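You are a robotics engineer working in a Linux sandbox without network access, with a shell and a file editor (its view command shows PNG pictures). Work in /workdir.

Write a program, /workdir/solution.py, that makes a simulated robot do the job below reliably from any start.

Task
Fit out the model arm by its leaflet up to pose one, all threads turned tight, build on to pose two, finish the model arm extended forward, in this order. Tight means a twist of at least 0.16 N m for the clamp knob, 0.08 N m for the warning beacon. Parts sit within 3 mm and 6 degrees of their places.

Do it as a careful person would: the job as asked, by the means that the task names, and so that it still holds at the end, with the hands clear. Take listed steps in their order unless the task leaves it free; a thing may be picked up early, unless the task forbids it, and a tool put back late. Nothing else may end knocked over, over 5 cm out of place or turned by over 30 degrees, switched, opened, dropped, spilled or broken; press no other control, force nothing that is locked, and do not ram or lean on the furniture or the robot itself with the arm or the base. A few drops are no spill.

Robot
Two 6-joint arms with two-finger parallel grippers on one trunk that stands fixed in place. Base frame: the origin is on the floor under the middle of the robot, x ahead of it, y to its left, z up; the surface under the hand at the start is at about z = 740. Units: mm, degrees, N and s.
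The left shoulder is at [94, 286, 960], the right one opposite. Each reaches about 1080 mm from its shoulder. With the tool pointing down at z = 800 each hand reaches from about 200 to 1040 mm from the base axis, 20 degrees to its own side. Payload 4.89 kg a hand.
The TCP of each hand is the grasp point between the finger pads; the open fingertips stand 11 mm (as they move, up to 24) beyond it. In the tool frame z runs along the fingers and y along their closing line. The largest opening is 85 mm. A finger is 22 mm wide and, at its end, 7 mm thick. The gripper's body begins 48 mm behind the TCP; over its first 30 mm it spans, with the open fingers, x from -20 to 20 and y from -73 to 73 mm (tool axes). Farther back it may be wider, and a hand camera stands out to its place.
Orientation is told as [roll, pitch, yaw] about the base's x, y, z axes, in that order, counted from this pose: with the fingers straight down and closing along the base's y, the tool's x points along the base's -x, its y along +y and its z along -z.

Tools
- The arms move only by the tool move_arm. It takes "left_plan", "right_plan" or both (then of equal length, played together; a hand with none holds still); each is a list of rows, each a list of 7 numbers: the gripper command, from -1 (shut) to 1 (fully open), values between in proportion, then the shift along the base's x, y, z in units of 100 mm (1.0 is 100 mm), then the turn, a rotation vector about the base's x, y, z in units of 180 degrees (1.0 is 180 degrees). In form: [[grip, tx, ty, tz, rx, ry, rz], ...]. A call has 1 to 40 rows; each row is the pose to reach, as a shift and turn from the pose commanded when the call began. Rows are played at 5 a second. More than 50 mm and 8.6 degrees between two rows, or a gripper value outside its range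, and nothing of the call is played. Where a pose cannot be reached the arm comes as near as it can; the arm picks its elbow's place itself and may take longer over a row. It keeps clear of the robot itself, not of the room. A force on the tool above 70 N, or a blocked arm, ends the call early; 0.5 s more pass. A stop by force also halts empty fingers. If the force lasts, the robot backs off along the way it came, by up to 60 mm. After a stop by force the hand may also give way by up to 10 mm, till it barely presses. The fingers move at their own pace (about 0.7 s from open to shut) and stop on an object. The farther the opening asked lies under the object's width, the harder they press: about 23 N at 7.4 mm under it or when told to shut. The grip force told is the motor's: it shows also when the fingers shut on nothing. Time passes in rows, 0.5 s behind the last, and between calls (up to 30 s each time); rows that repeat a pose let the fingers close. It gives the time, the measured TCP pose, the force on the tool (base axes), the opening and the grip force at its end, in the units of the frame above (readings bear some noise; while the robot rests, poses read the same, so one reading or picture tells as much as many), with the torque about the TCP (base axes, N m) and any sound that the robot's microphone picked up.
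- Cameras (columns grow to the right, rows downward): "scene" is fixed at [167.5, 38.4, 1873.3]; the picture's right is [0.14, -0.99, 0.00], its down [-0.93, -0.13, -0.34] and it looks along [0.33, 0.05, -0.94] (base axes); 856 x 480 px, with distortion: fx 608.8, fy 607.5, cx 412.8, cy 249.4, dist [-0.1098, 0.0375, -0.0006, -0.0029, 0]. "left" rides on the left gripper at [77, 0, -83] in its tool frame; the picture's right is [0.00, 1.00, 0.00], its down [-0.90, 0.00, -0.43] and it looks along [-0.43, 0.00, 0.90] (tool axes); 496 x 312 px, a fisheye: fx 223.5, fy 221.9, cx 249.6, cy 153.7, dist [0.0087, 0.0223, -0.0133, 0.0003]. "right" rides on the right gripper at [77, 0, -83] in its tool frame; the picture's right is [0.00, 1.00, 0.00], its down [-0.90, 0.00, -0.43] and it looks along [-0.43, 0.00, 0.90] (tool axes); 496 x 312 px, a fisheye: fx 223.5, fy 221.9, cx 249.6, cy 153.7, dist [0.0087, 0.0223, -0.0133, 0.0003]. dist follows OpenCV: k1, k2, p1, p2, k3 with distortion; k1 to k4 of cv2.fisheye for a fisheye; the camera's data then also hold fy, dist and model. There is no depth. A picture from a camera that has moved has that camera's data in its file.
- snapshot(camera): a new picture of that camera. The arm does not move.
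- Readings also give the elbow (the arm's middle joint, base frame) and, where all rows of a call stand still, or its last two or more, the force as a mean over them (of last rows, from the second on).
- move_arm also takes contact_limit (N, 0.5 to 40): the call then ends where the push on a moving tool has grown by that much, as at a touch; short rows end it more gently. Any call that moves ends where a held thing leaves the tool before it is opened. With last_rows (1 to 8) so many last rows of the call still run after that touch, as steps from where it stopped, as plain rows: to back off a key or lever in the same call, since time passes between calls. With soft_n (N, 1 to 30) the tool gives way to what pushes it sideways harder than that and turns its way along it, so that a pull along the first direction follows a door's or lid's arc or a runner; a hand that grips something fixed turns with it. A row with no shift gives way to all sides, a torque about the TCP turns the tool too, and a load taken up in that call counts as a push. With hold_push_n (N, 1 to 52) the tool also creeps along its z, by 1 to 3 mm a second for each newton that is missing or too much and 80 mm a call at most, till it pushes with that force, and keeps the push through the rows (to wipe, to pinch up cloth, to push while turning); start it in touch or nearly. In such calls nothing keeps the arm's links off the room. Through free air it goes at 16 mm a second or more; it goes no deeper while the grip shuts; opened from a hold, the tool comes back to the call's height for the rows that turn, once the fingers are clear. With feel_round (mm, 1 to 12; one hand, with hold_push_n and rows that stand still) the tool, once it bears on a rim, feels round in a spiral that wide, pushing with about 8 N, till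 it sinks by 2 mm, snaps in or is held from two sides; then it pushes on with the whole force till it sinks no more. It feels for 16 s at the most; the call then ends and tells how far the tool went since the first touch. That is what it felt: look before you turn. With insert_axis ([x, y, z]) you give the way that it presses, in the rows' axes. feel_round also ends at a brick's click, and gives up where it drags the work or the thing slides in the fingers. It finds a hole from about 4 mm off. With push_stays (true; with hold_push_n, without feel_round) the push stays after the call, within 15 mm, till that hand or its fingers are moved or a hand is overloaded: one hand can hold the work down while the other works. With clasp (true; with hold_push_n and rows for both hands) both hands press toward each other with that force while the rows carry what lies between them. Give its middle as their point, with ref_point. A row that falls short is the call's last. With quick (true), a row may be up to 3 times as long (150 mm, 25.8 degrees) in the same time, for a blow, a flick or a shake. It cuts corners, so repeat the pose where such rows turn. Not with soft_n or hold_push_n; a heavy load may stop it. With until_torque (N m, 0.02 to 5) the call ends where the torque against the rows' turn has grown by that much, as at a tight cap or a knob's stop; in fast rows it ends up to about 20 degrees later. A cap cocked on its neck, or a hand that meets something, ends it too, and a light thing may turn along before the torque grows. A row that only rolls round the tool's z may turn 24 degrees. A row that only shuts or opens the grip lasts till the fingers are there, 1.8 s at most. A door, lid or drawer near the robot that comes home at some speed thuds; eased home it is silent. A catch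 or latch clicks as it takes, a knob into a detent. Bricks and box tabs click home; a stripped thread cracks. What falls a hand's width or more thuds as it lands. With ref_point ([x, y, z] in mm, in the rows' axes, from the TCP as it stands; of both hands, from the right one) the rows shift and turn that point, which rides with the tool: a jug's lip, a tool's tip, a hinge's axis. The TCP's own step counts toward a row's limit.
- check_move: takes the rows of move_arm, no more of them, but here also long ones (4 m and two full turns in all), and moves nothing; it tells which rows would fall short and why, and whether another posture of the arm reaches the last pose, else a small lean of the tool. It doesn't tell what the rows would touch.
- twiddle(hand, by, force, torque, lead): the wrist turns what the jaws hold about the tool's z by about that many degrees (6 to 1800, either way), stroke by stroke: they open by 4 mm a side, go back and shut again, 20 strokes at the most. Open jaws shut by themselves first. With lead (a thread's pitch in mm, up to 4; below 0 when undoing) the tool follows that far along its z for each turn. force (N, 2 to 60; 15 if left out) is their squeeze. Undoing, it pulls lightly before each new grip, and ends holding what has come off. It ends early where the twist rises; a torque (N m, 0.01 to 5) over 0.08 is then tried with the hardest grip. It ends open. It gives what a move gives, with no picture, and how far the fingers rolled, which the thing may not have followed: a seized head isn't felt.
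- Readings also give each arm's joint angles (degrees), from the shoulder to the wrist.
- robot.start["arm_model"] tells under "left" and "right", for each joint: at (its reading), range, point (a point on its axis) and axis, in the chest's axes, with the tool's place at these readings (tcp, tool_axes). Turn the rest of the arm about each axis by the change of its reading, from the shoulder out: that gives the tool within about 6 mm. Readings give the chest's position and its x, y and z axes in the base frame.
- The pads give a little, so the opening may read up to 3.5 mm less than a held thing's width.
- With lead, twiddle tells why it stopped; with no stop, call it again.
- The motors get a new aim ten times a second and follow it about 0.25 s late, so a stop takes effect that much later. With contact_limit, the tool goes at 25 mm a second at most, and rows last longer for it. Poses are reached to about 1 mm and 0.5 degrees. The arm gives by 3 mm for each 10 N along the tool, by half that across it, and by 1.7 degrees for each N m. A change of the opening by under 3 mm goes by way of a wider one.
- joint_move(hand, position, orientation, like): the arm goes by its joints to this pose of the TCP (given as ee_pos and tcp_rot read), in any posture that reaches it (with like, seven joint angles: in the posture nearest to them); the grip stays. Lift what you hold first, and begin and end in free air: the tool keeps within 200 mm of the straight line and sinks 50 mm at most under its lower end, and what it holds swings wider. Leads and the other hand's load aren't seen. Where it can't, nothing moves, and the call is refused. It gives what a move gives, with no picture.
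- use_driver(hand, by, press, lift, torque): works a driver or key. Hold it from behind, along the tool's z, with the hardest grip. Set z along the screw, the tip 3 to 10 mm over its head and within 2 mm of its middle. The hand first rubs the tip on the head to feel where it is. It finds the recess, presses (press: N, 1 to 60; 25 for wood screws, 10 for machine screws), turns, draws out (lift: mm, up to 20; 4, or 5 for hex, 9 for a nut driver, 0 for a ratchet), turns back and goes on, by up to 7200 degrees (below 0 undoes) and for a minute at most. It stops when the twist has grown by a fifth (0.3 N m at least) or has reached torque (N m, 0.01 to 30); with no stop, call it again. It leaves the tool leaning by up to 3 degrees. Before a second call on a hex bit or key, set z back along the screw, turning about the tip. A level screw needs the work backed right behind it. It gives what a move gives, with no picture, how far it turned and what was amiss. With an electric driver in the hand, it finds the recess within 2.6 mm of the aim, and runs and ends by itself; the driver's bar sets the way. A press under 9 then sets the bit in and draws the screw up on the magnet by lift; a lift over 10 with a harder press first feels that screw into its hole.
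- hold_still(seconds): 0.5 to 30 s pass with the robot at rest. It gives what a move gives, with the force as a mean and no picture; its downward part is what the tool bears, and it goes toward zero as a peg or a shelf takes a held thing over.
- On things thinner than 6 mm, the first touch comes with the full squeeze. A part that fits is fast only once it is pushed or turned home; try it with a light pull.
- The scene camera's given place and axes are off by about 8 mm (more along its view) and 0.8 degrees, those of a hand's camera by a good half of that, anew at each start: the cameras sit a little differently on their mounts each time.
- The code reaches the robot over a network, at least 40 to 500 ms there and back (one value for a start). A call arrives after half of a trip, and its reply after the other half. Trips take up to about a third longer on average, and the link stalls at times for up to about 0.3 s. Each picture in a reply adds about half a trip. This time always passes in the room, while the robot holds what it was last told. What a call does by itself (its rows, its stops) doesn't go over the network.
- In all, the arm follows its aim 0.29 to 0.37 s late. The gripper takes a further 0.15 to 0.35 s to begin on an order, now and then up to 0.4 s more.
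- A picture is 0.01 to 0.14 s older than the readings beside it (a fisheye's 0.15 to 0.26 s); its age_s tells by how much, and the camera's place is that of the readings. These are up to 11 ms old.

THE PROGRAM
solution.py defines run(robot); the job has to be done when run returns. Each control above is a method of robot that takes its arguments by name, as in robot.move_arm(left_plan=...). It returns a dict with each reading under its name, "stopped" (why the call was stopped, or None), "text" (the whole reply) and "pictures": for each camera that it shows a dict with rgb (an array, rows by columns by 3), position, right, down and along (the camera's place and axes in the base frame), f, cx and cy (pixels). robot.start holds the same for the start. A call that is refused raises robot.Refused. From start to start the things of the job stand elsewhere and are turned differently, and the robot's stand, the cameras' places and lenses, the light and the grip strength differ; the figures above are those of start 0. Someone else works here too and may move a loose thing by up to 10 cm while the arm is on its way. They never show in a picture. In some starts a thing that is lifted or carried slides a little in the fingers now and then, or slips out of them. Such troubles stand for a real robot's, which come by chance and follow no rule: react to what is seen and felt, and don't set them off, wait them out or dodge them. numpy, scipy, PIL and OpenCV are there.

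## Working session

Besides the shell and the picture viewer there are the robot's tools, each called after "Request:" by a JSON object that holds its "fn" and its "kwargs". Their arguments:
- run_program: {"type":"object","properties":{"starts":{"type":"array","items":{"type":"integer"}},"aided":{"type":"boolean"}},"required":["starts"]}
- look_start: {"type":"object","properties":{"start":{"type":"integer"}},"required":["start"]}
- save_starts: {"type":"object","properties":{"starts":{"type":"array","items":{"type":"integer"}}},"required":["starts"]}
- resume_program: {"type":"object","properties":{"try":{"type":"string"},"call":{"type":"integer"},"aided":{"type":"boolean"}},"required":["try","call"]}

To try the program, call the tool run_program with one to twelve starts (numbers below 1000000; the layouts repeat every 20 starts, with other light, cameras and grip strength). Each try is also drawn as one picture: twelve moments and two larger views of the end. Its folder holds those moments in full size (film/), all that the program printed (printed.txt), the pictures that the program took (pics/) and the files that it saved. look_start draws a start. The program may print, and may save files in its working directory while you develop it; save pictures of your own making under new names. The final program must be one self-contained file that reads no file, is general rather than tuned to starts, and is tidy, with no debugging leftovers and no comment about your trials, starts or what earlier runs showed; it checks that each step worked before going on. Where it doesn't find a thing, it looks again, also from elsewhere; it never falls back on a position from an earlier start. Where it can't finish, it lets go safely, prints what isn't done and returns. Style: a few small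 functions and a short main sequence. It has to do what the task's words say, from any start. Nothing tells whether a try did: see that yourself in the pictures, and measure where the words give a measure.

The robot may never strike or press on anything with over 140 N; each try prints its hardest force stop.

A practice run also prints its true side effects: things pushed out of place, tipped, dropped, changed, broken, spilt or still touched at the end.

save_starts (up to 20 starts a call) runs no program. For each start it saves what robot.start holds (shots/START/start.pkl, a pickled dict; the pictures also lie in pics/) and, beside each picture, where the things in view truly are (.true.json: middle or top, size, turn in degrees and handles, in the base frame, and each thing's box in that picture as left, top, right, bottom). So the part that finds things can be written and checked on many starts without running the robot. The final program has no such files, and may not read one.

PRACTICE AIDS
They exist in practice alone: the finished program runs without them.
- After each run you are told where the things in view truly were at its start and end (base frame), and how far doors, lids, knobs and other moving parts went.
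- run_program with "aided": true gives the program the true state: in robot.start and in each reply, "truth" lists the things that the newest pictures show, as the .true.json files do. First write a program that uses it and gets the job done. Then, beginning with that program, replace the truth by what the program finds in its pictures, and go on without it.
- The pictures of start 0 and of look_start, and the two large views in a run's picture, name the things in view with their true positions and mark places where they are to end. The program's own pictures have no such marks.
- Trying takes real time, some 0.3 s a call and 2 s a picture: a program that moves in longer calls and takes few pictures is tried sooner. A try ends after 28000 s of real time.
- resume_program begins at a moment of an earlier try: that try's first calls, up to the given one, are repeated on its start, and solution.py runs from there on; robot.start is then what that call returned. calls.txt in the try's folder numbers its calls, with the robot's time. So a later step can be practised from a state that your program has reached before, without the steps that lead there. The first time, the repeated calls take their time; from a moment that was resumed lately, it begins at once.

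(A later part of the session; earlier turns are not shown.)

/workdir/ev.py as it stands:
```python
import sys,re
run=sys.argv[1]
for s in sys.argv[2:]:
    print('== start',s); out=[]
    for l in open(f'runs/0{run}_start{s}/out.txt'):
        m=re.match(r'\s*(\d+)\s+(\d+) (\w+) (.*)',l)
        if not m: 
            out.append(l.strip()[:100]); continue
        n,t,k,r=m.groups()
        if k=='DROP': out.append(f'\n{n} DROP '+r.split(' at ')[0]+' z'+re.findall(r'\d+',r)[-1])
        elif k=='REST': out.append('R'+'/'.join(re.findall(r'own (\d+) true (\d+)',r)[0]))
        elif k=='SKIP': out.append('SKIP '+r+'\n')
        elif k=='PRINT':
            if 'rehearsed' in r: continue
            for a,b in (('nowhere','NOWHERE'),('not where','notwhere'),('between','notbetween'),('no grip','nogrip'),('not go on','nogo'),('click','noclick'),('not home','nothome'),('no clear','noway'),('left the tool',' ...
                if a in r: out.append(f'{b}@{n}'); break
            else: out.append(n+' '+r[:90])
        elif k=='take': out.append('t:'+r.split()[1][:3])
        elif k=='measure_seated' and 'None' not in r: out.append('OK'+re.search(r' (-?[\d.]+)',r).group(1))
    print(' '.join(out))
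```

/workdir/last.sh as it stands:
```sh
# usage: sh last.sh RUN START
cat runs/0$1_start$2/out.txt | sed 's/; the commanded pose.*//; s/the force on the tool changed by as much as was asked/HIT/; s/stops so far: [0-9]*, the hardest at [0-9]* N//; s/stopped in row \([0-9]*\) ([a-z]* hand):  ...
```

```bash
cd /workdir; tail -22 runs/025_start32/out.txt | cut -c1-260; tail -8 runs/025_start32/printed.txt | cut -c1-600; tail -25 runs/025_start32/calls.txt | cut -c1-200;  python3 ev.py 25 29 32 40
```

```text
 733 1409 call r 2.5 rel [ 0.8 -2.9  5.8] F [-0.3 -0.7 -0.6] gap 36.0 stopped in row 16 (right hand): the force on the tool changed by as much as was asked
 734 1412 call r 6.5 rel [-0.4 -3.4  2.3] F [ 2.4 -1.5 -2.6] gap 36.0 
 735 1414 call r 8 rel [ 1.1 -2.8 -1.1] F [-2.6 -5.6 -0.9] gap 36.0 heard: snap
 743 1425 measure_joints [ -0.1  60.   57.9 -34.1] true [  0.   59.9  58.  -33.2]
 743 1425 measure_seated force sensor -0.15 err [ 0.2 -0.6  0.9] y-107 t85
 746 1431 measure_loose True yaw 140 err [ 0.5 -0.3  0.2] y50 t0
 751 1441 measure_loose True yaw 140 err [ 0.8 -0.4  0.1] y50 t0
 753 1444 take == model hand right [ -0.  40. -40.] gap 42.0
 755 1448 DROP model hand at [ 515. -185.  826.]
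 757 1451 PRINT Trying again: rehearsed drop.
 763 1458 measure_joints [ -0.   59.9  58.2 -33.7] true [  nan  59.9  58.  -33.2]
 763 1458 measure_seated model hand None err [172.4 -43.3  81.3] y122 t90
 763 1458 measure_joints [ -0.   59.9  58.1 -33.9] true [  nan  59.9  58.  -33.2]
 790 1496 spot_parts mod:524,-219,t90
 797 1539 REST model hand own 90 true 90 [513.0, -199.0, 761.0] 122.0
 797 1539 measure_loose True yaw -153 err [ 0.3 -0.7  0.1] y122 t90
 802 1552 measure_loose True yaw -153 err [ 0.3 -0.7  0. ] y122 t90
 804 1555 take == model hand right [ -0.  55. 117.] gap 26.2
 809 1564 PRINT Trying again: the model hand slipped out of the fingers.
 810 1565 call r   F [-0.5  0.5  0. ] gap 0.0 stopped in row 1 (right hand): the held thing left the tool
 810 1565 PRINT Trying again: the right hand was held up: stopped in row 1 (right hand): the held thing left the tool; the commanded pose is now the measured one.
 812 1571 end cpu 144.903490781
skipped []
788 1495.2 s move_arm
789 1496.4 s hold_still
790 1496.5 s snapshot
791 1529.6 s move_arm
792 1533.1 s move_arm
793 1534.2 s hold_still
794 1534.4 s snapshot
795 1537.5 s move_arm
796 1538.7 s hold_still
797 1538.8 s snapshot
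798 1543.2 s move_arm
799 1546.8 s move_arm
800 1550.6 s move_arm
801 1551.8 s hold_still
802 1551.9 s snapshot
803 1553.3 s move_arm
804 1555.0 s move_arm
805 1556.4 s move_arm
806 1559.8 s move_arm
807 1563.0 s move_arm
808 1564.2 s hold_still
809 1564.4 s snapshot
810 1565.4 s move_arm
811 1569.4 s move_arm
812 1570.6 s move_arm
== start 29
t:rea 
67 DROP rear clamp knob z825 R0/0 t:rea R0/0 t:fro 
139 DROP front clamp knob z818 R0/0 notwhere@207 R0/0 t:rea OK0.23 t:red R90/0 notwhere@376 t:red R90/0 notwhere@428 R0/0 notwhere@488 R0/0 notwhere@548 R90/0 notwhere@608 NOWHERE@662 NOWHERE@716 SKIP front clamp knob
 R0/0 notwhere@722 R0/0 notwhere@782 R0/0 notwhere@842 NOWHERE@896 NOWHERE@950 NOWHERE@1004 NOWHERE@1058 NOWHERE@1112 NOWHERE@1166 SKIP red motor
 t:sto OK-0.18 t:war 
1216 DROP warning beacon z835 R90/94 t:war R0/0 t:war OK0.1 t:yel OK0.4 t:whi 
1385 DROP white encoder z799 R180/180 t:whi R90/90 t:whi OK0.72 t:gre OK0.88 t:ora OK0.39 t:blu 
1593 DROP blue motor z823 R90/90 t:blu OK0.13 t:for OK-0.09 R180/0 notwhere@1720 t:mod OK-0.11
== start 32
t:rea OK0.35 t:fro OK0.12 t:red OK0.25 t:sto 
218 DROP stop button z837 R180/180 t:sto R75/72 t:sto OK0.57 t:war OK0.17 t:yel 
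395 DROP yellow motor z889 t:gre 
443 DROP green motor z825 R90/90 t:yel OK0.47 t:whi OK0.43 R90/90 t:gre OK0.4 t:ora OK0.54 t:blu OK0.13 t:for OK-0.15 t:mod 
755 DROP model hand z826 R90/90 t:mod slip@809 slip@810
== start 40
t:rea OK0.14 t:fro OK0.08 t:red OK-0.18 t:sto nogo@241 t:sto nogo@326 t:sto nogo@401 t:sto nogo@480 t:mod SKIP stop button
 t:war OK-0.33 t:yel 
607 DROP yellow motor z827 R90/90 t:yel OK0.13 t:whi OK0.72 t:gre OK0.37 t:ora nogo@804 t:ora OK0.32 t:blu OK0.26 notbetween@924 notbetween@962 notbetween@1000 notbetween@1038 notbetween@1076 notbetween@1114 notbetween@1152 t:for nogo@1223 t:for nogo@1280 SKIP force sensor
```

```bash
cd /workdir; sh last.sh 25 40 | awk '$1<=560' | cut -c1-170 | head -150
```

```text
 30 37 spot_parts rea:376,310,t0 fro:436,114,t0 red:635,389,t0 sto:517,-217,t0 war:588,457,t0 yel:567,260,t90 whi:508,366,t0 gre:573,151,t90 ora:646,-197,t0 blu:552,54,t9
 55 82 calibrate 0.68 [670.57 129.13 740.8] [-30.01 0.06 -0.11 0.13] [array([1.13, -4.86, -6.47, -0.35, 0.09, 0.04]), array([4.27, 2.27, -9.74, -0.12, -0.77, -1.04])] [-2
 58 88 loose True yaw 90 err [1.3 -0.5 0.7] y34 t0
 63 96 loose True yaw 90 err [1.3 -0.6 0.6] y34 t0
 65 99 take == rear clamp knob left [-0 -0 -0] gap 27.9
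 75 110 seat 2 d [-0.5 0 0.8] 0.0
 78 112 held [-0 -0 -0] d [-0.4 0 -0] -0.0 err [1.3 -1 0.5] y34 t0 
 80 118 l 6.5 rel [0.5 -0.4 7.9] F [0.5 -0.9 -0.2] gap 27.9 
 81 119 l 3 rel [0.7 -0.5 6.8] F [0.6 0 0.4] gap 27.9 r3 HIT
 102 216 l twiddle rel [0.4 -1.4 0.4] F [-1 0 1] gap 41.7 rolled: 74.0 strokes: 3 TIGHT
 110 226 joints [-29.9 -0.3 -0.1 0.1] true [-30 0 0 -0]
 110 226 seated rear clamp knob 0.14 err [0.7 -0.8 0.8] y41 t0
 113 232 loose True yaw 90 err [1 -1 0.7] y-92 t0
 118 240 loose True yaw 90 err [1 -1 0.5] y-92 t0
 120 243 take == front clamp knob left [-0 -0 0] gap 27.7
 130 255 seat 2 d [-0.5 0 0.2] 0.0
 133 258 held [0 -0 120] d [-0.2 0.1 0.2] 0.0 err [-0.5 -0.9 0.1] y27 t0 
 135 263 l 6.5 rel [-0.2 0.3 7.3] F [-0.4 0.1 -1] gap 27.7 r14 HIT
 157 361 l twiddle rel [0.6 0.5 -0] F [-0.3 0.2 0.3] gap 42.4 rolled: 18.0 strokes: 2 TIGHT
 165 372 joints [-30.3 -0.3 -0.1 0.1] true [-30 0 0 -0]
 165 372 seated front clamp knob 0.08 err [0.5 -0.8 0.8] y37 t0
 168 377 loose True yaw 139 err [1 -1.4 0.6] y49 t0
 173 386 loose True yaw 139 err [1.1 -1.4 0.8] y49 t0
 175 390 take == red motor left [0 -15 -41] gap 34.7
 185 401 seat 2 d [-0.1 -0.3 0.1] 0.0
 188 404 held [0 -15 -90] d [-0.1 0 -0] -0.2 err [0.2 -0.6 0.9] y0 t0 
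 190 410 l 6.5 rel [0.2 0.4 5.1] F [-0.2 0 -1.1] gap 34.7 
 191 412 l 8 rel [-0.1 0 0.1] F [-0.2 1.1 -2.9] gap 34.7 heard: snap r9 HIT
 199 423 joints [-29.6 0.5 -0.1 0.1] true [-30 0 0 -0]
 199 423 seated red motor -0.18 err [0.6 -0.9 0.8] y0 t0
 203 432 loose True yaw 90 err [-12.1 2.5 0.9] y-175 t0
 208 441 loose True yaw 90 err [-9.6 2.5 0.9] y-175 t0
 210 444 take == stop button right [0 15 0] gap 33.6
 220 456 seat 2 d [0.2 0.8 0.4] 0.0
 223 458 held [-0 15 -0] d [-0.3 0 -0.1] 0.0 err [-9.7 -0.3 1] y-174 t0 SLID [-9.9 0.3 -1.7] 0
 225 464 r 6.5 rel [0.5 -0.2 8.9] F [1.2 -0.3 1.1] gap 33.6 r12 HIT
 227 468 r 6.5 rel [-0.2 0.5 8.9] F [0 0 0.9] gap 33.6 r14 HIT
 229 473 r 6.5 rel [0.8 -0.4 8.6] F [-1.2 1 1] gap 33.6 r14 HIT
 231 477 r 6.5 rel [1.3 1 8.4] F [-0.1 -0.2 0.2] gap 33.6 r13 HIT
 233 481 r 6.5 rel [-0.7 1.5 8.7] F [-0.4 -0.9 -0.1] gap 33.6 r14 HIT
 235 486 r 6.5 rel [-0.9 0.2 8.9] F [-0.2 -0.1 1.8] gap 33.6 r14 HIT
 237 490 r 6.5 rel [-0.2 -0.8 8.8] F [-0.1 -0.9 0.7] gap 33.6 r13 HIT
 239 494 r 6.5 rel [1.1 -0.1 8.4] F [0.7 1.2 0.6] gap 33.6 r13 HIT
 241 497 PRINT Trying again: the stop button does not go on.
 244 502 held [0 15 0] d [-0.2 0.1 -0.1] 0.0 err [-9 -0.4 1.3] y-174 t2 SLID [-9.2 0.5 -1.2] 2
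 246 509 r 3 rel [-283.3 71.2 -19.5] F [-1 0.2 0.3] gap 33.6 r9 HIT
 254 519 joints [-23 0.6 -0.1 0.1] true [-30 0 0 -0]
 260 526 joints [-27 -2.8 17.6 0.1] true [-30 0 0 -0]
 266 533 joints [-24.6 -3.6 11.6 -2] true [-30 0 0 -0]
 266 533 choose_hold == elbow 0.0 left [0.85 0.4 -0.34] [8.55 -3.01 57.59]
 280 562 joints [-30.3 -2.9 -3.8 0.1] true [-30.3 -2.9 -3.7 -0]
 284 573 loose True yaw 90 err [-11.5 1.5 0.9] y-174 t0
 289 582 loose True yaw 90 err [-9.2 2.8 1] y-174 t0
 291 585 take == stop button right [0 15 0] gap 33.5
 301 598 seat 2 d [0.3 1.2 -0.1] 0.0
 304 601 held [-0 15 -0] d [-0.4 0 -0.2] 0.1 err [-9.4 -0.7 2.1] y-174 t0 SLID [-10 0.8 -0.7] 0
 306 605 r 6.5 rel [-0.1 0.3 9.7] F [0.7 1 0.5] gap 33.5 r9 HIT
 308 610 r 6.5 rel [0.2 0.4 9.8] F [-1 -1.1 1.1] gap 33.5 r12 HIT
 310 614 r 6.5 rel [2.3 -0.3 9.8] F [-0.8 1 0.7] gap 33.5 r14 HIT
 312 619 r 6.5 rel [2.3 2 9.8] F [1.2 1.1 0.5] gap 33.5 r15 HIT
 314 623 r 6.5 rel [-0.1 2.6 9.9] F [-0.3 -0.2 1.2] gap 33.5 r13 HIT
 316 627 r 6.5 rel [-0.5 1.5 9.7] F [0.3 -0.1 0.9] gap 33.5 r13 HIT
 318 632 r 6.5 rel [-3.2 0.3 9.9] F [-0.2 0.2 0.8] gap 33.5 r14 HIT
 320 637 r 6.5 rel [-2 -1.9 9.8] F [0.5 -0.8 1.4] gap 33.5 r15 HIT
 322 641 r 6.5 rel [0.2 -2.6 9.6] F [0 0.9 0.7] gap 33.5 r14 HIT
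 324 646 r 6.5 rel [1.6 -1.2 9.6] F [0.7 -0.1 1] gap 33.5 r15 HIT
 326 648 PRINT Trying again: the stop button does not go on.
 329 654 held [0 15 0] d [-0.1 0.1 -0.1] 0.0 err [-9 -0.5 2.1] y-173 t2 SLID [-9.4 0.5 -0.5] 2
 331 660 r 3 rel [-283 71.4 -18.8] F [-0.8 -0.2 0.8] gap 33.5 r8 HIT
 339 670 joints [-21.6 1.1 -3.8 0.1] true [-30.3 -2.9 -3.7 -0]
 345 677 joints [-20.8 -7.3 -2 0.1] true [-30.3 -2.9 -3.7 -0]
 345 677 choose_hold == waist -30.0 left [0.81 0.14 -0.57] [-10.01 -0.88 58.56]
 359 706 joints [-30.8 -4.2 -3.9 0.1] true [-30.7 -4.3 -3.7 -0]
 363 718 loose True yaw 90 err [-11.4 1.2 0.9] y-174 t0
 368 726 loose True yaw 90 err [-9.1 2.2 1] y-174 t0
 370 729 take == stop button right [0 15 -0] gap 33.7
 380 742 seat 2 d [0.4 0.2 0.5] 0.0
 383 745 held [-0 15 0] d [-0.4 0 -0.2] 0.1 err [-9.8 -0.9 2.2] y-172 t1 SLID [-10.4 0.8 -0.7] 1
 385 750 r 6.5 rel [0.6 0.2 9] F [-0.1 1 1.2] gap 33.7 r11 HIT
 387 754 r 6.5 rel [0 0.2 9.1] F [-0.6 0.1 0.8] gap 33.7 r12 HIT
 389 758 r 6.5 rel [1.5 0.1 9] F [0.8 -0.1 0.4] gap 33.7 r13 HIT
 391 763 r 6.5 rel [0.4 1.4 9] F [-0.4 0.7 0.9] gap 33.7 r13 HIT
 393 767 r 6.5 rel [-0.7 1.2 9.2] F [-0.6 0.2 1] gap 33.7 r13 HIT
 395 772 r 6.5 rel [-0.9 0.6 8.9] F [-0.5 0 1.2] gap 33.7 r15 HIT
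 397 776 r 6.5 rel [0.2 -1.4 9] F [0 1 0.6] gap 33.7 r13 HIT
 399 780 r 6.5 rel [1.1 -1.4 9] F [0.8 0.5 0.2] gap 33.7 r12 HIT
 401 783 PRINT Trying again: the stop button does not go on.
 404 788 held [0 15 -0] d [-0.2 0.1 -0.1] 0.0 err [-9.6 -0.3 1.6] y-173 t1 SLID [-9.8 0.4 -1.1] 1
 406 794 r 3 rel [-283.1 72 -19.8] F [-0.5 0.1 0.5] gap 33.7 r7 HIT
 414 804 joints [-20.1 -3 -3.9 0.1] true [-30.7 -4.3 -3.7 nan]
 420 811 joints [-19.5 -9.1 -0.7 0.1] true [-30.7 -4.3 -3.7 -0]
 420 811 choose_hold == waist -30.0 left [0.81 0.14 -0.57] [-10.01 -0.88 58.56]
 434 840 joints [-31.3 -5.5 -4 0.1] true [-31.2 -5.6 -3.7 -0]
 438 851 loose True yaw 90 err [-12.1 1.5 0.9] y-173 t0
 443 860 loose True yaw 90 err [-9.7 2.6 1] y-173 t0
 445 863 take == stop button right [-0 15 -0] gap 33.8
 455 876 seat 2 d [0 0.4 0.6] 0.0
 458 878 held [-0 15 -0] d [-0.3 -0 -0.2] 0.0 err [-8.6 -0.4 0.9] y-171 t0 SLID [-8.9 0.4 -1.6] 0
 460 883 r 6.5 rel [0.1 0.1 8.6] F [-0.8 0.3 0.5] gap 33.8 r10 HIT
 462 887 r 6.5 rel [-0 -0.3 8.6] F [0.3 -0.3 1.8] gap 33.8 r12 HIT
 464 892 r 6.5 rel [2.4 0.3 8.6] F [0.1 0.5 2.7] gap 33.8 r16 HIT
 466 897 r 6.5 rel [2.3 1.8 8.6] F [0.8 0.8 1] gap 33.8 r15 HIT
 468 901 r 6.5 rel [-0.2 2.1 8.4] F [0.1 1.6 0.8] gap 33.8 r15 HIT
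 470 906 r 6.5 rel [-0.8 2.1 8.5] F [0.8 0.3 1.2] gap 33.8 r13 HIT
 472 910 r 6.5 rel [-2 0.6 8.6] F [-0.1 0.3 0.8] gap 33.8 r15 HIT
 474 915 r 6.5 rel [-1.8 -1.7 8.4] F [0 -0.6 0.9] gap 33.8 r14 HIT
 476 919 r 6.5 rel [0.4 -2.2 8.5] F [0.6 0.1 0.8] gap 33.8 r14 HIT
 478 924 r 6.5 rel [1.5 -1.6 8.5] F [0 -0.2 1.2] gap 33.8 r15 HIT
 480 926 PRINT Trying again: the stop button does not go on.
 483 932 held [0 15 -0] d [-0.3 0 -0.2] 0.0 err [-8.5 -0.5 1.1] y-171 t2 SLID [-8.8 0.5 -1.4] 2
 485 938 r 3 rel [-283.1 71.8 -19.8] F [0.6 0.4 0.1] gap 33.8 r7 HIT
 493 951 joints [-30.5 -6.1 -3 -2.2] true [-31.2 -5.6 -3.7 nan]
 496 956 loose True yaw 106 err [-10.6 2.3 0.9] y-165 t0
 501 966 loose True yaw 106 err [-10.7 2.2 1.1] y-165 t0
 503 969 take == model hand right [-0 25 -74] gap 42.1
 507 974 held [-0 25 -0] d [-0.7 0 -0.4] 0.1 err [-6.3 -0.1 2.5] y-90 t0 SLID [-7.5 0.1 -0.8] 0
 509 981 r 3 rel [-302.1 -68.4 -19.6] F [0.1 -0.2 1.5] gap 42.1 r7 HIT
 511 984 SKIP stop button
 517 991 joints [-33.5 -6.7 -4.4 -2.2] true [-31.2 -5.6 -3.7 -0]
 517 991 choose_hold == shoulder 0.0 left [0.85 0.4 -0.34] [-10.22 -2.44 67.1]
 531 1018 joints [-31.1 -1.9 -3.9 -2.2] true [-31.2 -1.9 -3.7 -0]
 534 1024 loose True yaw 90 err [0.5 -0.5 1.2] y-155 t0
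 539 1032 loose True yaw 90 err [0.7 -0.5 1.1] y-155 t0
 541 1034 take == warning beacon left [-0 -0 0] gap 26.8
 551 1045 seat 2 d [-0.3 -0 0.3] 0.0
 554 1048 held [-0 0 -30] d [-0.4 0.3 0.1] 0.0 err [0.6 -1.5 0.2] y174 t0 
 556 1053 l 6.5 rel [-0.2 -0.1 5.5] F [0.6 0.4 -0.9] gap 26.8 
 557 1055 l 3 rel [0.4 -0 4.7] F [0.2 0.8 1.3] gap 26.8 r4 HIT
```

```bash
cd /workdir; grep calibrate runs/025_start*/out.txt | sed 's/  */ /g' | cut -c1-330; cat src/d_seeing.py src/d_tfit.py
```

```text
runs/025_start23/out.txt: 55 82 calibrate 0.89 [669.87 80.45 740.54] [-29.98 -0.05 0.09 0.38] [array([-2.51, -1.86, -0.37, 0.45, 0.29, 0.14]), array([ 1. , -1.79, 2.28, 0.07, 0.32, 0.45])] [-0.1 1.07 0.71]
runs/025_start25/out.txt: 55 97 calibrate 0.88 [670.43 80.72 740.49] [-29.98 0.01 -0.03 -0.18] [array([-0.89, -5.11, 4.6 , -0.6 , -0.1 , -0.24]), array([-0.46, -0.12, -3.25, -0.4 , -0.1 , 0.33])] [0.92 0.84 1.17]
runs/025_start27/out.txt: 55 91 calibrate 0.89 [820.41 -71.27 739.63] [-29.93 0.11 -0.08 0.06] [array([-4.44, 2.53, -8.09, -0.31, -0. , 0.56]), array([ 2.22, -4.37, 9.02, -0.27, -0.08, -0.49])] [ 0.46 -1.81 0.49]
runs/025_start28/out.txt: 55 87 calibrate 0.86 [768.92 -20.47 740.59] [-30.23 -0.14 0.02 0.32] [array([-3.41, -0.72, 2.18, 0.17, 0.39, 0.64]), array([ 0.8 , -0.82, 1.49, 0.15, -0. , 0.46])] [-1.2 -0.07 0.89]
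runs/025_start29/out.txt: 55 81 calibrate 0.84 [668.83 80.31 740.42] [-30.09 -0.01 0. 0.28] [array([ 1.2 , 1.55, 5.81, -0.15, 0.14, 0.02]), array([-0.81, -3.95, -4.42, -0.53, 0.1 , 0.02])] [-1.43 0.39 1.13]
runs/025_start31/out.txt: 55 82 calibrate 0.90 [769.02 129.79 740.81] [-30.09 0. -0.1 0.29] [array([-0.29, -4.88, 7.47, -0.11, 0.31, -0.14]), array([ 5.76, 1.34, 9. , -0.2 , 0.03, 0.06])] [-1.03 -0.58 1.26]
runs/025_start32/out.txt: 55 85 calibrate 0.88 [670.41 -20.82 740.3 ] [-29.98 0.1 -0.12 0.16] [array([ 1.29, 7.72, -2.09, -0.35, 0.17, 0.12]), array([ 0.48, 1.46, 10.22, -0.32, 0.36, -0.42])] [ 0.78 -1.37 0.95]
runs/025_start33/out.txt: 55 99 calibrate 0.88 [720.75 80.35 740.19] [-30. -0.04 0.04 0.12] [array([-2.2 , 3.02, 0.42, 0.23, 0.25, 0.26]), array([ 3.64, -0.28, 5. , -0.35, -0.04, 0.22])] [1.34 0.51 0.85]
runs/025_start34/out.txt: 55 79 calibrate 0.81 [768.62 30.92 740.37] [-30.05 -0.04 -0.01 -0.01] [array([-4.3 , -3.2 , 3.81, -0.45, 0.03, -0.14]), array([-5.1 , 1.29, 2.06, -0.14, 0.37, -0.16])] [-1.05 0.74 1.28]
runs/025_start37/out.txt: 55 94 calibrate 0.87 [669.03 29.06 740.45] [-29.83 0.06 -0. -0.37] [array([ 1.36, -3.44, -0.52, -0.07, -0.02, -0.24]), array([ 1.58, 1.21, 3.26, -0.22, -0.23, -0.1 ])] [-0.81 -1.8 1.09]
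runs/025_start40/out.txt: 55 82 calibrate 0.68 [670.57 129.13 740.8 ] [-30.01 0.06 -0.11 0.13] [array([ 1.13, -4.86, -6.47, -0.35, 0.09, 0.04]), array([ 4.27, 2.27, -9.74, -0.12, -0.77, -1.04])] [-2.07 -1.11 0.51]
runs/025_start42/out.txt: 55 89 calibrate 0.86 [719.3 -20.09 740.5 ] [-30.01 0.1 -0.14 -0.09] [array([-2. , -1.57, -4.09, -0.22, 0.14, 0.07]), array([ 7.86, -2.16, 4.95, 0.26, -0.21, 0.29])] [-0.64 -1.12 1.05]
# ---------------------------------------------------------------- pictures

MAT = np.array([0.85, 1.0, 0.9])  # the mat's colour in white light
COLOURS = ("unseen", "mat", "black", "light", "red", "orange", "yellow", "green", "blue", "purple")


class Camera:
    """A hand's fisheye: its lens, and what has been learned of its mount and its colour cast."""

    def __init__(self, picture):
        self.focal = np.array([picture["f"], picture["fy"]])
        self.centre = np.array([picture["cx"], picture["cy"]])
        self.bend = np.r_[picture["dist"][::-1], 1.0]
        rows, columns = picture["rgb"].shape[:2]
        self.pixels = np.dstack(np.meshgrid(np.arange(columns), np.arange(rows)))
        offsets = (self.pixels - self.centre) / self.focal
        angle = bent = np.linalg.norm(offsets, axis=2, keepdims=True)
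        for _ in range(8):
            angle = bent / np.polyval(self.bend, angle ** 2)
        self.rays = np.dstack([unit(offsets) * np.sin(angle), np.cos(angle)])
        self.lit = bent[..., 0] < 1.02
        self.lit[[0, 1, -2, -1]] = self.lit[:, [0, 1, -2, -1]] = False
        self.mount, self.shift = np.zeros(6), np.zeros(3)
        self.white = None

    def project(self, local):
        aside = np.hypot(local[..., :1], local[..., 1:2]) + 1e-9
        angle = np.arctan2(aside, local[..., 2:])
        return local[..., :2] / aside * angle * np.polyval(self.bend, angle ** 2) * self.focal + self.centre

    def pose(self, told, mount=None, shift=None):
        """The true pose for a pose that a picture tells."""
        mount = self.mount if mount is None else mount
        return frame(self.shift if shift is None else shift) @ told @ frame(mount[:3], mount[3:])


class View:
    """One picture of a hand's camera."""

    def __init__(self, picture, camera, gap):
        self.camera, self.gap = camera, gap
        self.rgb = picture["rgb"].astype(np.float32)
        axes = Rotation.from_matrix(np.c_[picture["right"], picture["down"], picture["along"]])
        self.told = frame(picture["position"], axes.as_rotvec(degrees=True))
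        self.trial = None
        self.load = []  # what is held and hides the things behind it

    @property
    def pose(self):
        return self.camera.pose(self.told) if self.trial is None else self.trial

    def moved(self, pose):
        """The same picture, supposed to be taken from that pose."""
        view = copy.copy(self)
        view.trial = pose
        return view

    @property
    def eye(self):
        return self.pose[:3, 3]

    @property
    def tool(self):
        return frame(self.camera.shift) @ self.told @ np.linalg.inv(CAMERA_MOUNT)

    @property
    def gripper(self):
        return [(self.tool, gripper_solids(self.gap)), *self.load]

    def project(self, points, pose=None):
        pose = self.pose if pose is None else pose
        return self.camera.project((points - pose[:3, 3]) @ pose[:3, :3])

    def pick_out(self, image, points):
        """What an image of this view holds where the points show; its border stands for all outside."""
        pixels = np.rint(self.project(points)).astype(int)
        return image[pixels[..., 1].clip(0, image.shape[0] - 1), pixels[..., 0].clip(0, image.shape[1] - 1)]

    def on_level(self, pixels, height):
        """Where the rays of the pixels meet a level plane."""
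        pixels = np.rint(pixels).astype(int)
        rays = self.camera.rays[pixels[..., 1], pixels[..., 0]] @ self.pose[:3, :3].T
        return self.eye + rays * ((height - self.eye[2]) / np.minimum(rays[..., 2:], -0.01))

    def free(self):
        """The pixels that show the room, not the gripper or the lens's rim."""
        rays = self.camera.rays[::2, ::2]
        covered = hidden(self.gripper, self.eye, carry(self.pose, 300 * rays.reshape(-1, 3))).reshape(rays.shape[:2])
        return self.camera.lit & (cv2.resize(covered.astype(np.uint8), self.camera.lit.shape[::-1]) == 0)

    def colours(self):
        """Each pixel's index in COLOURS. A camera's first view, mostly of the mat, sets its white."""
        if self.camera.white is None:
            below = self.camera.rays @ self.pose[2, :3] < -0.8
            self.camera.white = MAT / np.median(self.rgb[self.free & below], axis=0)
        rgb = (cv2.GaussianBlur(self.rgb, (0, 0), 0.6) * self.camera.white).astype(np.float32)
        hue, saturation, value = cv2.split(cv2.cvtColor(rgb, cv2.COLOR_RGB2HSV))
        greenish = rgb @ (-0.5, 1, -0.5) > 0.09 * rgb.mean(2)
        mat = greenish & (hue > 85) & (hue < 190) & (saturation < 0.33) & (value > 0.3)
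        if (mat & self.free).mean() > 0.05:
            value = value / np.median(value[mat & self.free])
        strong = (saturation > 0.33) & (value > 0.22)
        tints = 4 + np.digitize((hue + 30) % 360 - 30, (14, 39, 90, 180, 245))
        return np.select([~self.free, strong, mat, value < 0.63], [0, tints, 1, 2], 3).astype(np.uint8)

    def blobs(self, colour):
        """The middle and the size in pixels of each patch of a colour."""
        stats, middles = cv2.connectedComponentsWithStats((self.colours == COLOURS.index(colour)).astype(np.uint8))[2:]
        return middles[1:], stats[1:, cv2.CC_STAT_AREA]
# ---------------------------------------------------------------- measuring by edges

HELD = 0.001  # the spread of a number that a fit is not to change


def outlines(view, bodies, others, pixels=2.5, keep=None):
    """For each body, points on its edges that the view shows and their directions, in the body's frame."""
    samples = []
    for pose, solids in bodies:
        eye = carry(np.linalg.inv(pose), [view.eye])[0]
        edges = [solid.outline(eye, pixels * np.linalg.norm(solid.middle - eye) / view.camera.focal[0])
                 for solid in solids if solid.colour]
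        points, directions = (np.concatenate(lists) for lists in zip(*edges))
        placed = carry(pose, points)
        shown = view.pick_out(view.camera.lit, placed) & ~hidden([*bodies, *others, *view.gripper], view.eye, placed)
        shown &= keep(placed) if keep else True
        samples.append((points[shown], directions[shown]))
    return samples


def edge_normals(view, pose, points, directions):
    """The pixels of edge points, and the unit vectors across the edges in the picture."""
    pixels = view.project(carry(pose, points))
    along = unit(view.project(carry(pose, points + 0.1 * directions)) - pixels)
    return pixels, along[..., ::-1] * (-1, 1)


def edge_strength(view, pixels, normals, steps):
    """How much the colour changes across the edges, at that many pixels beside them."""
    def colour(across, along):
        at = pixels[:, None] + across[:, None] * normals[:, None] + along * normals[:, None, ::-1] * (-1, 1)
        return cv2.remap(view.rgb, at.astype(np.float32), None, cv2.INTER_CUBIC)
    return np.linalg.norm(sum(colour(steps + 0.75, k) - colour(steps - 0.75, k) for k in (-0.7, 0, 0.7)) / 3, axis=2)


def find_edges(view, pixels, normals, reach):
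    """The nearest strong edge across each pixel, and how far it may be trusted."""
    steps = np.arange(-reach - 0.25, reach + 0.3, 0.25)
    strength = edge_strength(view, pixels, normals, steps)
    before, here, after = strength[:, :-2], strength[:, 1:-1], strength[:, 2:]
    nearness = np.exp(-(steps[1:-1] / reach) ** 2)
    merit = np.where((here >= before) & (here > after), np.minimum(here, 80) * nearness, 0)
    best = np.arange(len(pixels)), merit.argmax(1)
    between = (before - after)[best] / np.minimum((before - 2 * here + after)[best], -1e-6)
    trust = np.clip((here[best] - 7) / 25, 0, 1) * (merit[best] > 0)
    return pixels + (steps[1:-1][best[1]] + 0.125 * between.clip(-1, 1))[:, None] * normals, trust


def fit(views, place, spread, others=(), reaches=(4, 3, 2, 1.5, 1.5), stand=lambda x, view: view.pose, start=None,
        keep=None):
    """The numbers x, each expected within its spread of 0, that lay the edges of place(x) on those in the views.

    Also gives the share of the edges that were found there.
    """
    x = np.zeros(len(spread)) if start is None else np.array(start, float)
    prior = 2.0 / np.square(spread)
    for reach in reaches:
        bodies, seen = place(x), []
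        for view in views:
            view = view.moved(stand(x, view))
            for index, (points, directions) in enumerate(outlines(view, bodies, others, keep=keep)):
                if len(points):
                    pixels, normals = edge_normals(view, bodies[index][0], points, directions)
                    seen.append((view, index, points, normals, *find_edges(view, pixels, normals, reach)))
        if not seen:
            return x, 0.0

        def misses(x):
            placed = place(x)
            return np.concatenate([((view.project(carry(placed[index][0], points), stand(x, view)) - found)
                                    * normals).sum(1) for view, index, points, normals, found, _ in seen])

        trust, miss = np.concatenate([entry[-1] for entry in seen]), misses(x)
        slopes = np.transpose([(misses(x + step) - miss) / 0.01 for step in 0.01 * np.eye(len(x))])
        change = np.zeros(len(x))
        for _ in range(10):
            weighted = slopes.T * trust / (1 + ((miss + slopes @ change) / (0.25 * reach)) ** 2)
            change = -np.linalg.solve(weighted @ slopes + np.diag(prior), weighted @ miss + prior * x)
        x = x + change
    return x, np.mean((trust > 0) & (abs(miss + slopes @ change) < 1))


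def edge_scores(views, bodies, motions, others=(), beside=(0,)):
    """For each small motion of the bodies, how strong their edges show there or some pixels beside, from 0 to 1."""
    total, count = np.zeros(len(motions)), 10
    for view in views:
        for (pose, _), (points, directions) in zip(bodies, outlines(view, bodies, others, pixels=4)):
            for chunk in np.array_split(np.arange(len(motions)), len(motions) // 40 + 1) if len(points) else ():
                pixels, normals = edge_normals(view, motions[chunk] @ pose, points, directions)
                strength = edge_strength(view, pixels.reshape(-1, 2), normals.reshape(-1, 2), np.array(beside))
                total[chunk] += np.tanh(strength.max(1) / 30).reshape(len(chunk), -1).sum(1)
            count += len(points)
    return total / count


def best_edges(views, solids, poses, shifts, others=()):
    """Of the poses, each with each shift, the one where the solids' edges show best: its score and it."""
    scores = np.array([edge_scores(views, [(pose, solids)], shifted(np.eye(4), shifts), others) for pose in poses])
    which, shift = np.unravel_index(scores.argmax(), scores.shape)
    return scores.max(), shifted(poses[which], shifts[shift])


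def calibrate(world, views, reaches, joint_spread):
    """Fit the base, its joints, the cameras' mounts and the offset between the arms to the views."""
    cameras = list(dict.fromkeys(view.camera for view in views))

    def base(x):
        return frame(x[:3]) @ world.base @ spin(x[3])

    def angles(x):
        return {name: angle + change for (name, angle), change in zip(world.angles.items(), x[4:8])}

    def mounting(x, camera):
        index = cameras.index(camera)
        return x[11 + 6 * index:17 + 6 * index], x[8:11] * index

    spread = [15, 15, 3, 5] + [joint_spread] * 4 + [0.7] * 3 + [3, 3, 7, 0.4, 0.4, 0.4] * 2
    x, share = fit(views, lambda x: world.model(base(x), **angles(x)), spread, reaches=reaches,
                   stand=lambda x, view: view.camera.pose(view.told, *mounting(x, view.camera)),
                   start=np.r_[np.zeros(8), cameras[1].shift, cameras[0].mount, cameras[1].mount])
    world.base, world.angles = base(x), angles(x)
    for camera in cameras:
        camera.mount, camera.shift = mounting(x, camera)
    return share


def nudged(part, pose, shift=(0, 0, 0), turn=(0, 0, 0)):
    """The part's pose, shifted and turned about its centre along the outer axes."""
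    centre = carry(pose, [part.centre])[0]
    return frame(centre + shift, turn) @ frame(-centre) @ pose


def shows(views, part, pose, others):
    """How well the colours agree with the part being there."""
    return match(views, [(pose, part.solids)], np.zeros((1, 3)), others)[0]


def square_turn(view, pose, height):
    """How far a small square at that height on the axis of the pose is turned, by the directions of its edges."""
    steps = np.arange(-10, 10.1, 0.25)
    points = grid(steps, steps, [height])
    pixels = view.project(carry(pose, points)).reshape(len(steps), -1, 2).astype(np.float32)
    face = cv2.remap(view.rgb, pixels, None, cv2.INTER_CUBIC)[..., 1]
    along_x, along_y = np.gradient(cv2.GaussianBlur(face, (0, 0), 1.2))
    slopes = (along_x + 1j * along_y).ravel()[np.hypot(*points.T[:2]) < 9.5]
    return np.angle((abs(slopes) ** 2 * np.exp(4j * np.angle(slopes))).sum(), deg=True) / 4


def shows_bore(view, pose):
    """Whether the underside of a part in this pose shows as a dark spot in a lighter ring."""
    spot, ring = (np.median(view.pick_out(view.rgb, carry(pose, np.c_[circle(radius), np.zeros(32)])).sum(1))
                  for radius in (1.5, 9))
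    return spot < 0.85 * ring


def search_loose(world, part, views, rests=()):
    """Correct the pose of a loose part that is known to some 10 mm, and that may lie in any of these ways."""
    others, spot, found = world.bodies(part), frame((*part.place[:2], world.floor(part.place))), []
    for poses in [spot @ part.headings(rest, part.centre) for rest in rests] or [[part.pose]]:
        pose = best_match(views, lambda pose: [(pose, part.solids)], poses, 12, others)[1]
        yaws = range(-45, 45, 5) if not part.round or abs(pose[2, 2]) < 0.99 else [0]
        poses = [nudged(part, pose, turn=(0, 0, yaw)) for yaw in yaws]
        score, pose = best_edges(views, part.solids, poses, grid(range(-5, 6), range(-5, 6), [0]), others)
        found.append((score * shows(views, part, pose, others), pose))
    part.pose = max(found, key=lambda pair: pair[0])[1]


def measure_loose(world, part, views):
    """Measure a loose part that is known to 2 mm; tells whether the last of the views shows it."""
    others, pose, floor = world.bodies(part), part.pose, world.floor(part.place)

    def placed(x):
        return part.resting(nudged(part, pose, (*x[:2], 0), (0, 0, x[3])) @ frame(turn=(0, x[4], 0)), floor + x[2])

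    lying = abs(pose[2, 2]) < 0.99
    spread = (2, 2, 0.5, 25 if lying or not part.round else HELD, 5 if part.dropped and lying else HELD)
    x, share = fit(views, lambda x: [(placed(x), part.solids)], spread, others, reaches=(5, 4, 3, 2, 1.5, 1.5))
    part.pose = placed(x)
    if part.round and part.folds and part.pose[2, 2] > 0.9:
        sights = np.array([view.eye - part.pose[:3, 3] for view in views])
        steepest = views[np.argmax(sights[:, 2] / np.square(sights).sum(1))]
        part.pose = part.pose @ spin(square_turn(steepest, part.pose, part.corners[:, 2].max()))
    return share > 0.4 and shows(views[-1:], part, part.pose, others) > 0.64


def measure_held(part, grip, view):
    """Where a held part is in the tool frame now: it may have slid or turned between the pads."""
    def held(x):
        return [(view.tool @ nudged(part, grip, x[:3], (0, x[3], 0)), part.solids)]

    def merits(x, slides=np.zeros((1, 3))):
        return edge_scores([view], held(x), shifted(np.eye(4), slides @ view.tool[:3, :3].T), beside=(-0.6, 0.6))

    steps, turns = np.arange(-8, 8.1, 0.8), np.arange(-21, 22, 3)
    slides = grid(steps, [0], steps)
    table = np.array([merits((0, 0, 0, turn), slides) - 0.003 * abs(turn) for turn in turns])
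    turn, slide = np.unravel_index((table - 0.004 * np.linalg.norm(slides, axis=1)).argmax(), table.shape)
    stayed = fit([view], held, (0.7, 0.3, 0.7, 0.7), reaches=(3, 2, 1.5, 1.5))[0]
    slid = fit([view], held, (4, 0.3, 4, 6), reaches=(2, 1.5, 1.5), start=[*slides[slide], turns[turn]])[0]
    return np.linalg.inv(view.tool) @ held(slid if merits(slid) > merits(stayed) + 0.13 else stayed)[0][0]


def fit_model(world, views, spread, **options):
    """The joint angles and the base's place, each corrected within its spread to what the views show."""
    def state(x):
        return dict(zip(JOINTS, x[:4] + list(world.angles.values())), base=frame(x[4:]) @ world.base)

    return state(fit(views, lambda x: world.model(**state(x)), spread, **options)[0])


def measure_joints(world, views):
    """Measure the joint angles, however far off they are; the small wrist's by the last view, which is side-on."""
    changes = np.arange(-34, 34.1, 0.5)
    for joint in JOINTS:
        poses = np.array([world.links(**{joint: world.angles[joint] + change})[joint] for change in changes])
        motions = poses @ np.linalg.inv(world.links()[joint])
        scores = edge_scores(views, world.model(beyond=joint), motions, world.model())
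        world.angles[joint] += changes[np.argmax(scores - 0.006 * np.minimum(abs(changes), 15))]
    for showing, spread in ((views, (3, 3, 3, 3, 1, 1, 1)), (views[-1:], (HELD, HELD, HELD, 5, 1, 1, 1))):
        state = fit_model(world, showing, spread)
        world.angles = {joint: state[joint] for joint in JOINTS}


def measure_seat(world, part, views):
    """The part's seat as these views show it, by the edges near it alone.

    The wrist's seats show from above, which tells less of their height than the joint angles do.
    """
    spread = (1, HELD, HELD, HELD, 1.5, 1.5, HELD) if part.link == "wrist" else (1, 1, 1, 3, 1.5, 1.5, 1.5)
    middle, reach = world.seat(part)[:3, 3], 80 if part.link == "base" else 50
    state = fit_model(world, views, spread, reaches=(4, 3, 2, 1.5, 1.5, 1.2),
                      keep=lambda points: np.linalg.norm(points - middle, axis=1) < reach)
    return world.links(**state)[part.link] @ part.seat


def measure_seated(world, part, views):
    """How far the part stands off its seat; None if it isn't there."""
    seat = world.seat(part)
    others = [body for body in world.model() if body[1] is not part.solids]
    pose = best_edges(views, part.solids, [seat], np.outer(np.arange(-3, part.depth + 4), seat[:3, 2]), others)[1]
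    x, share = fit(views, lambda x: [(pose @ frame(x), part.solids)], (0.7, 0.7, 3), others)
    pose = pose @ frame(x)
    return (pose - seat)[:3, 3] @ seat[:3, 2] if share > 0.4 and shows(views, part, pose, others) > 0.5 else None
```

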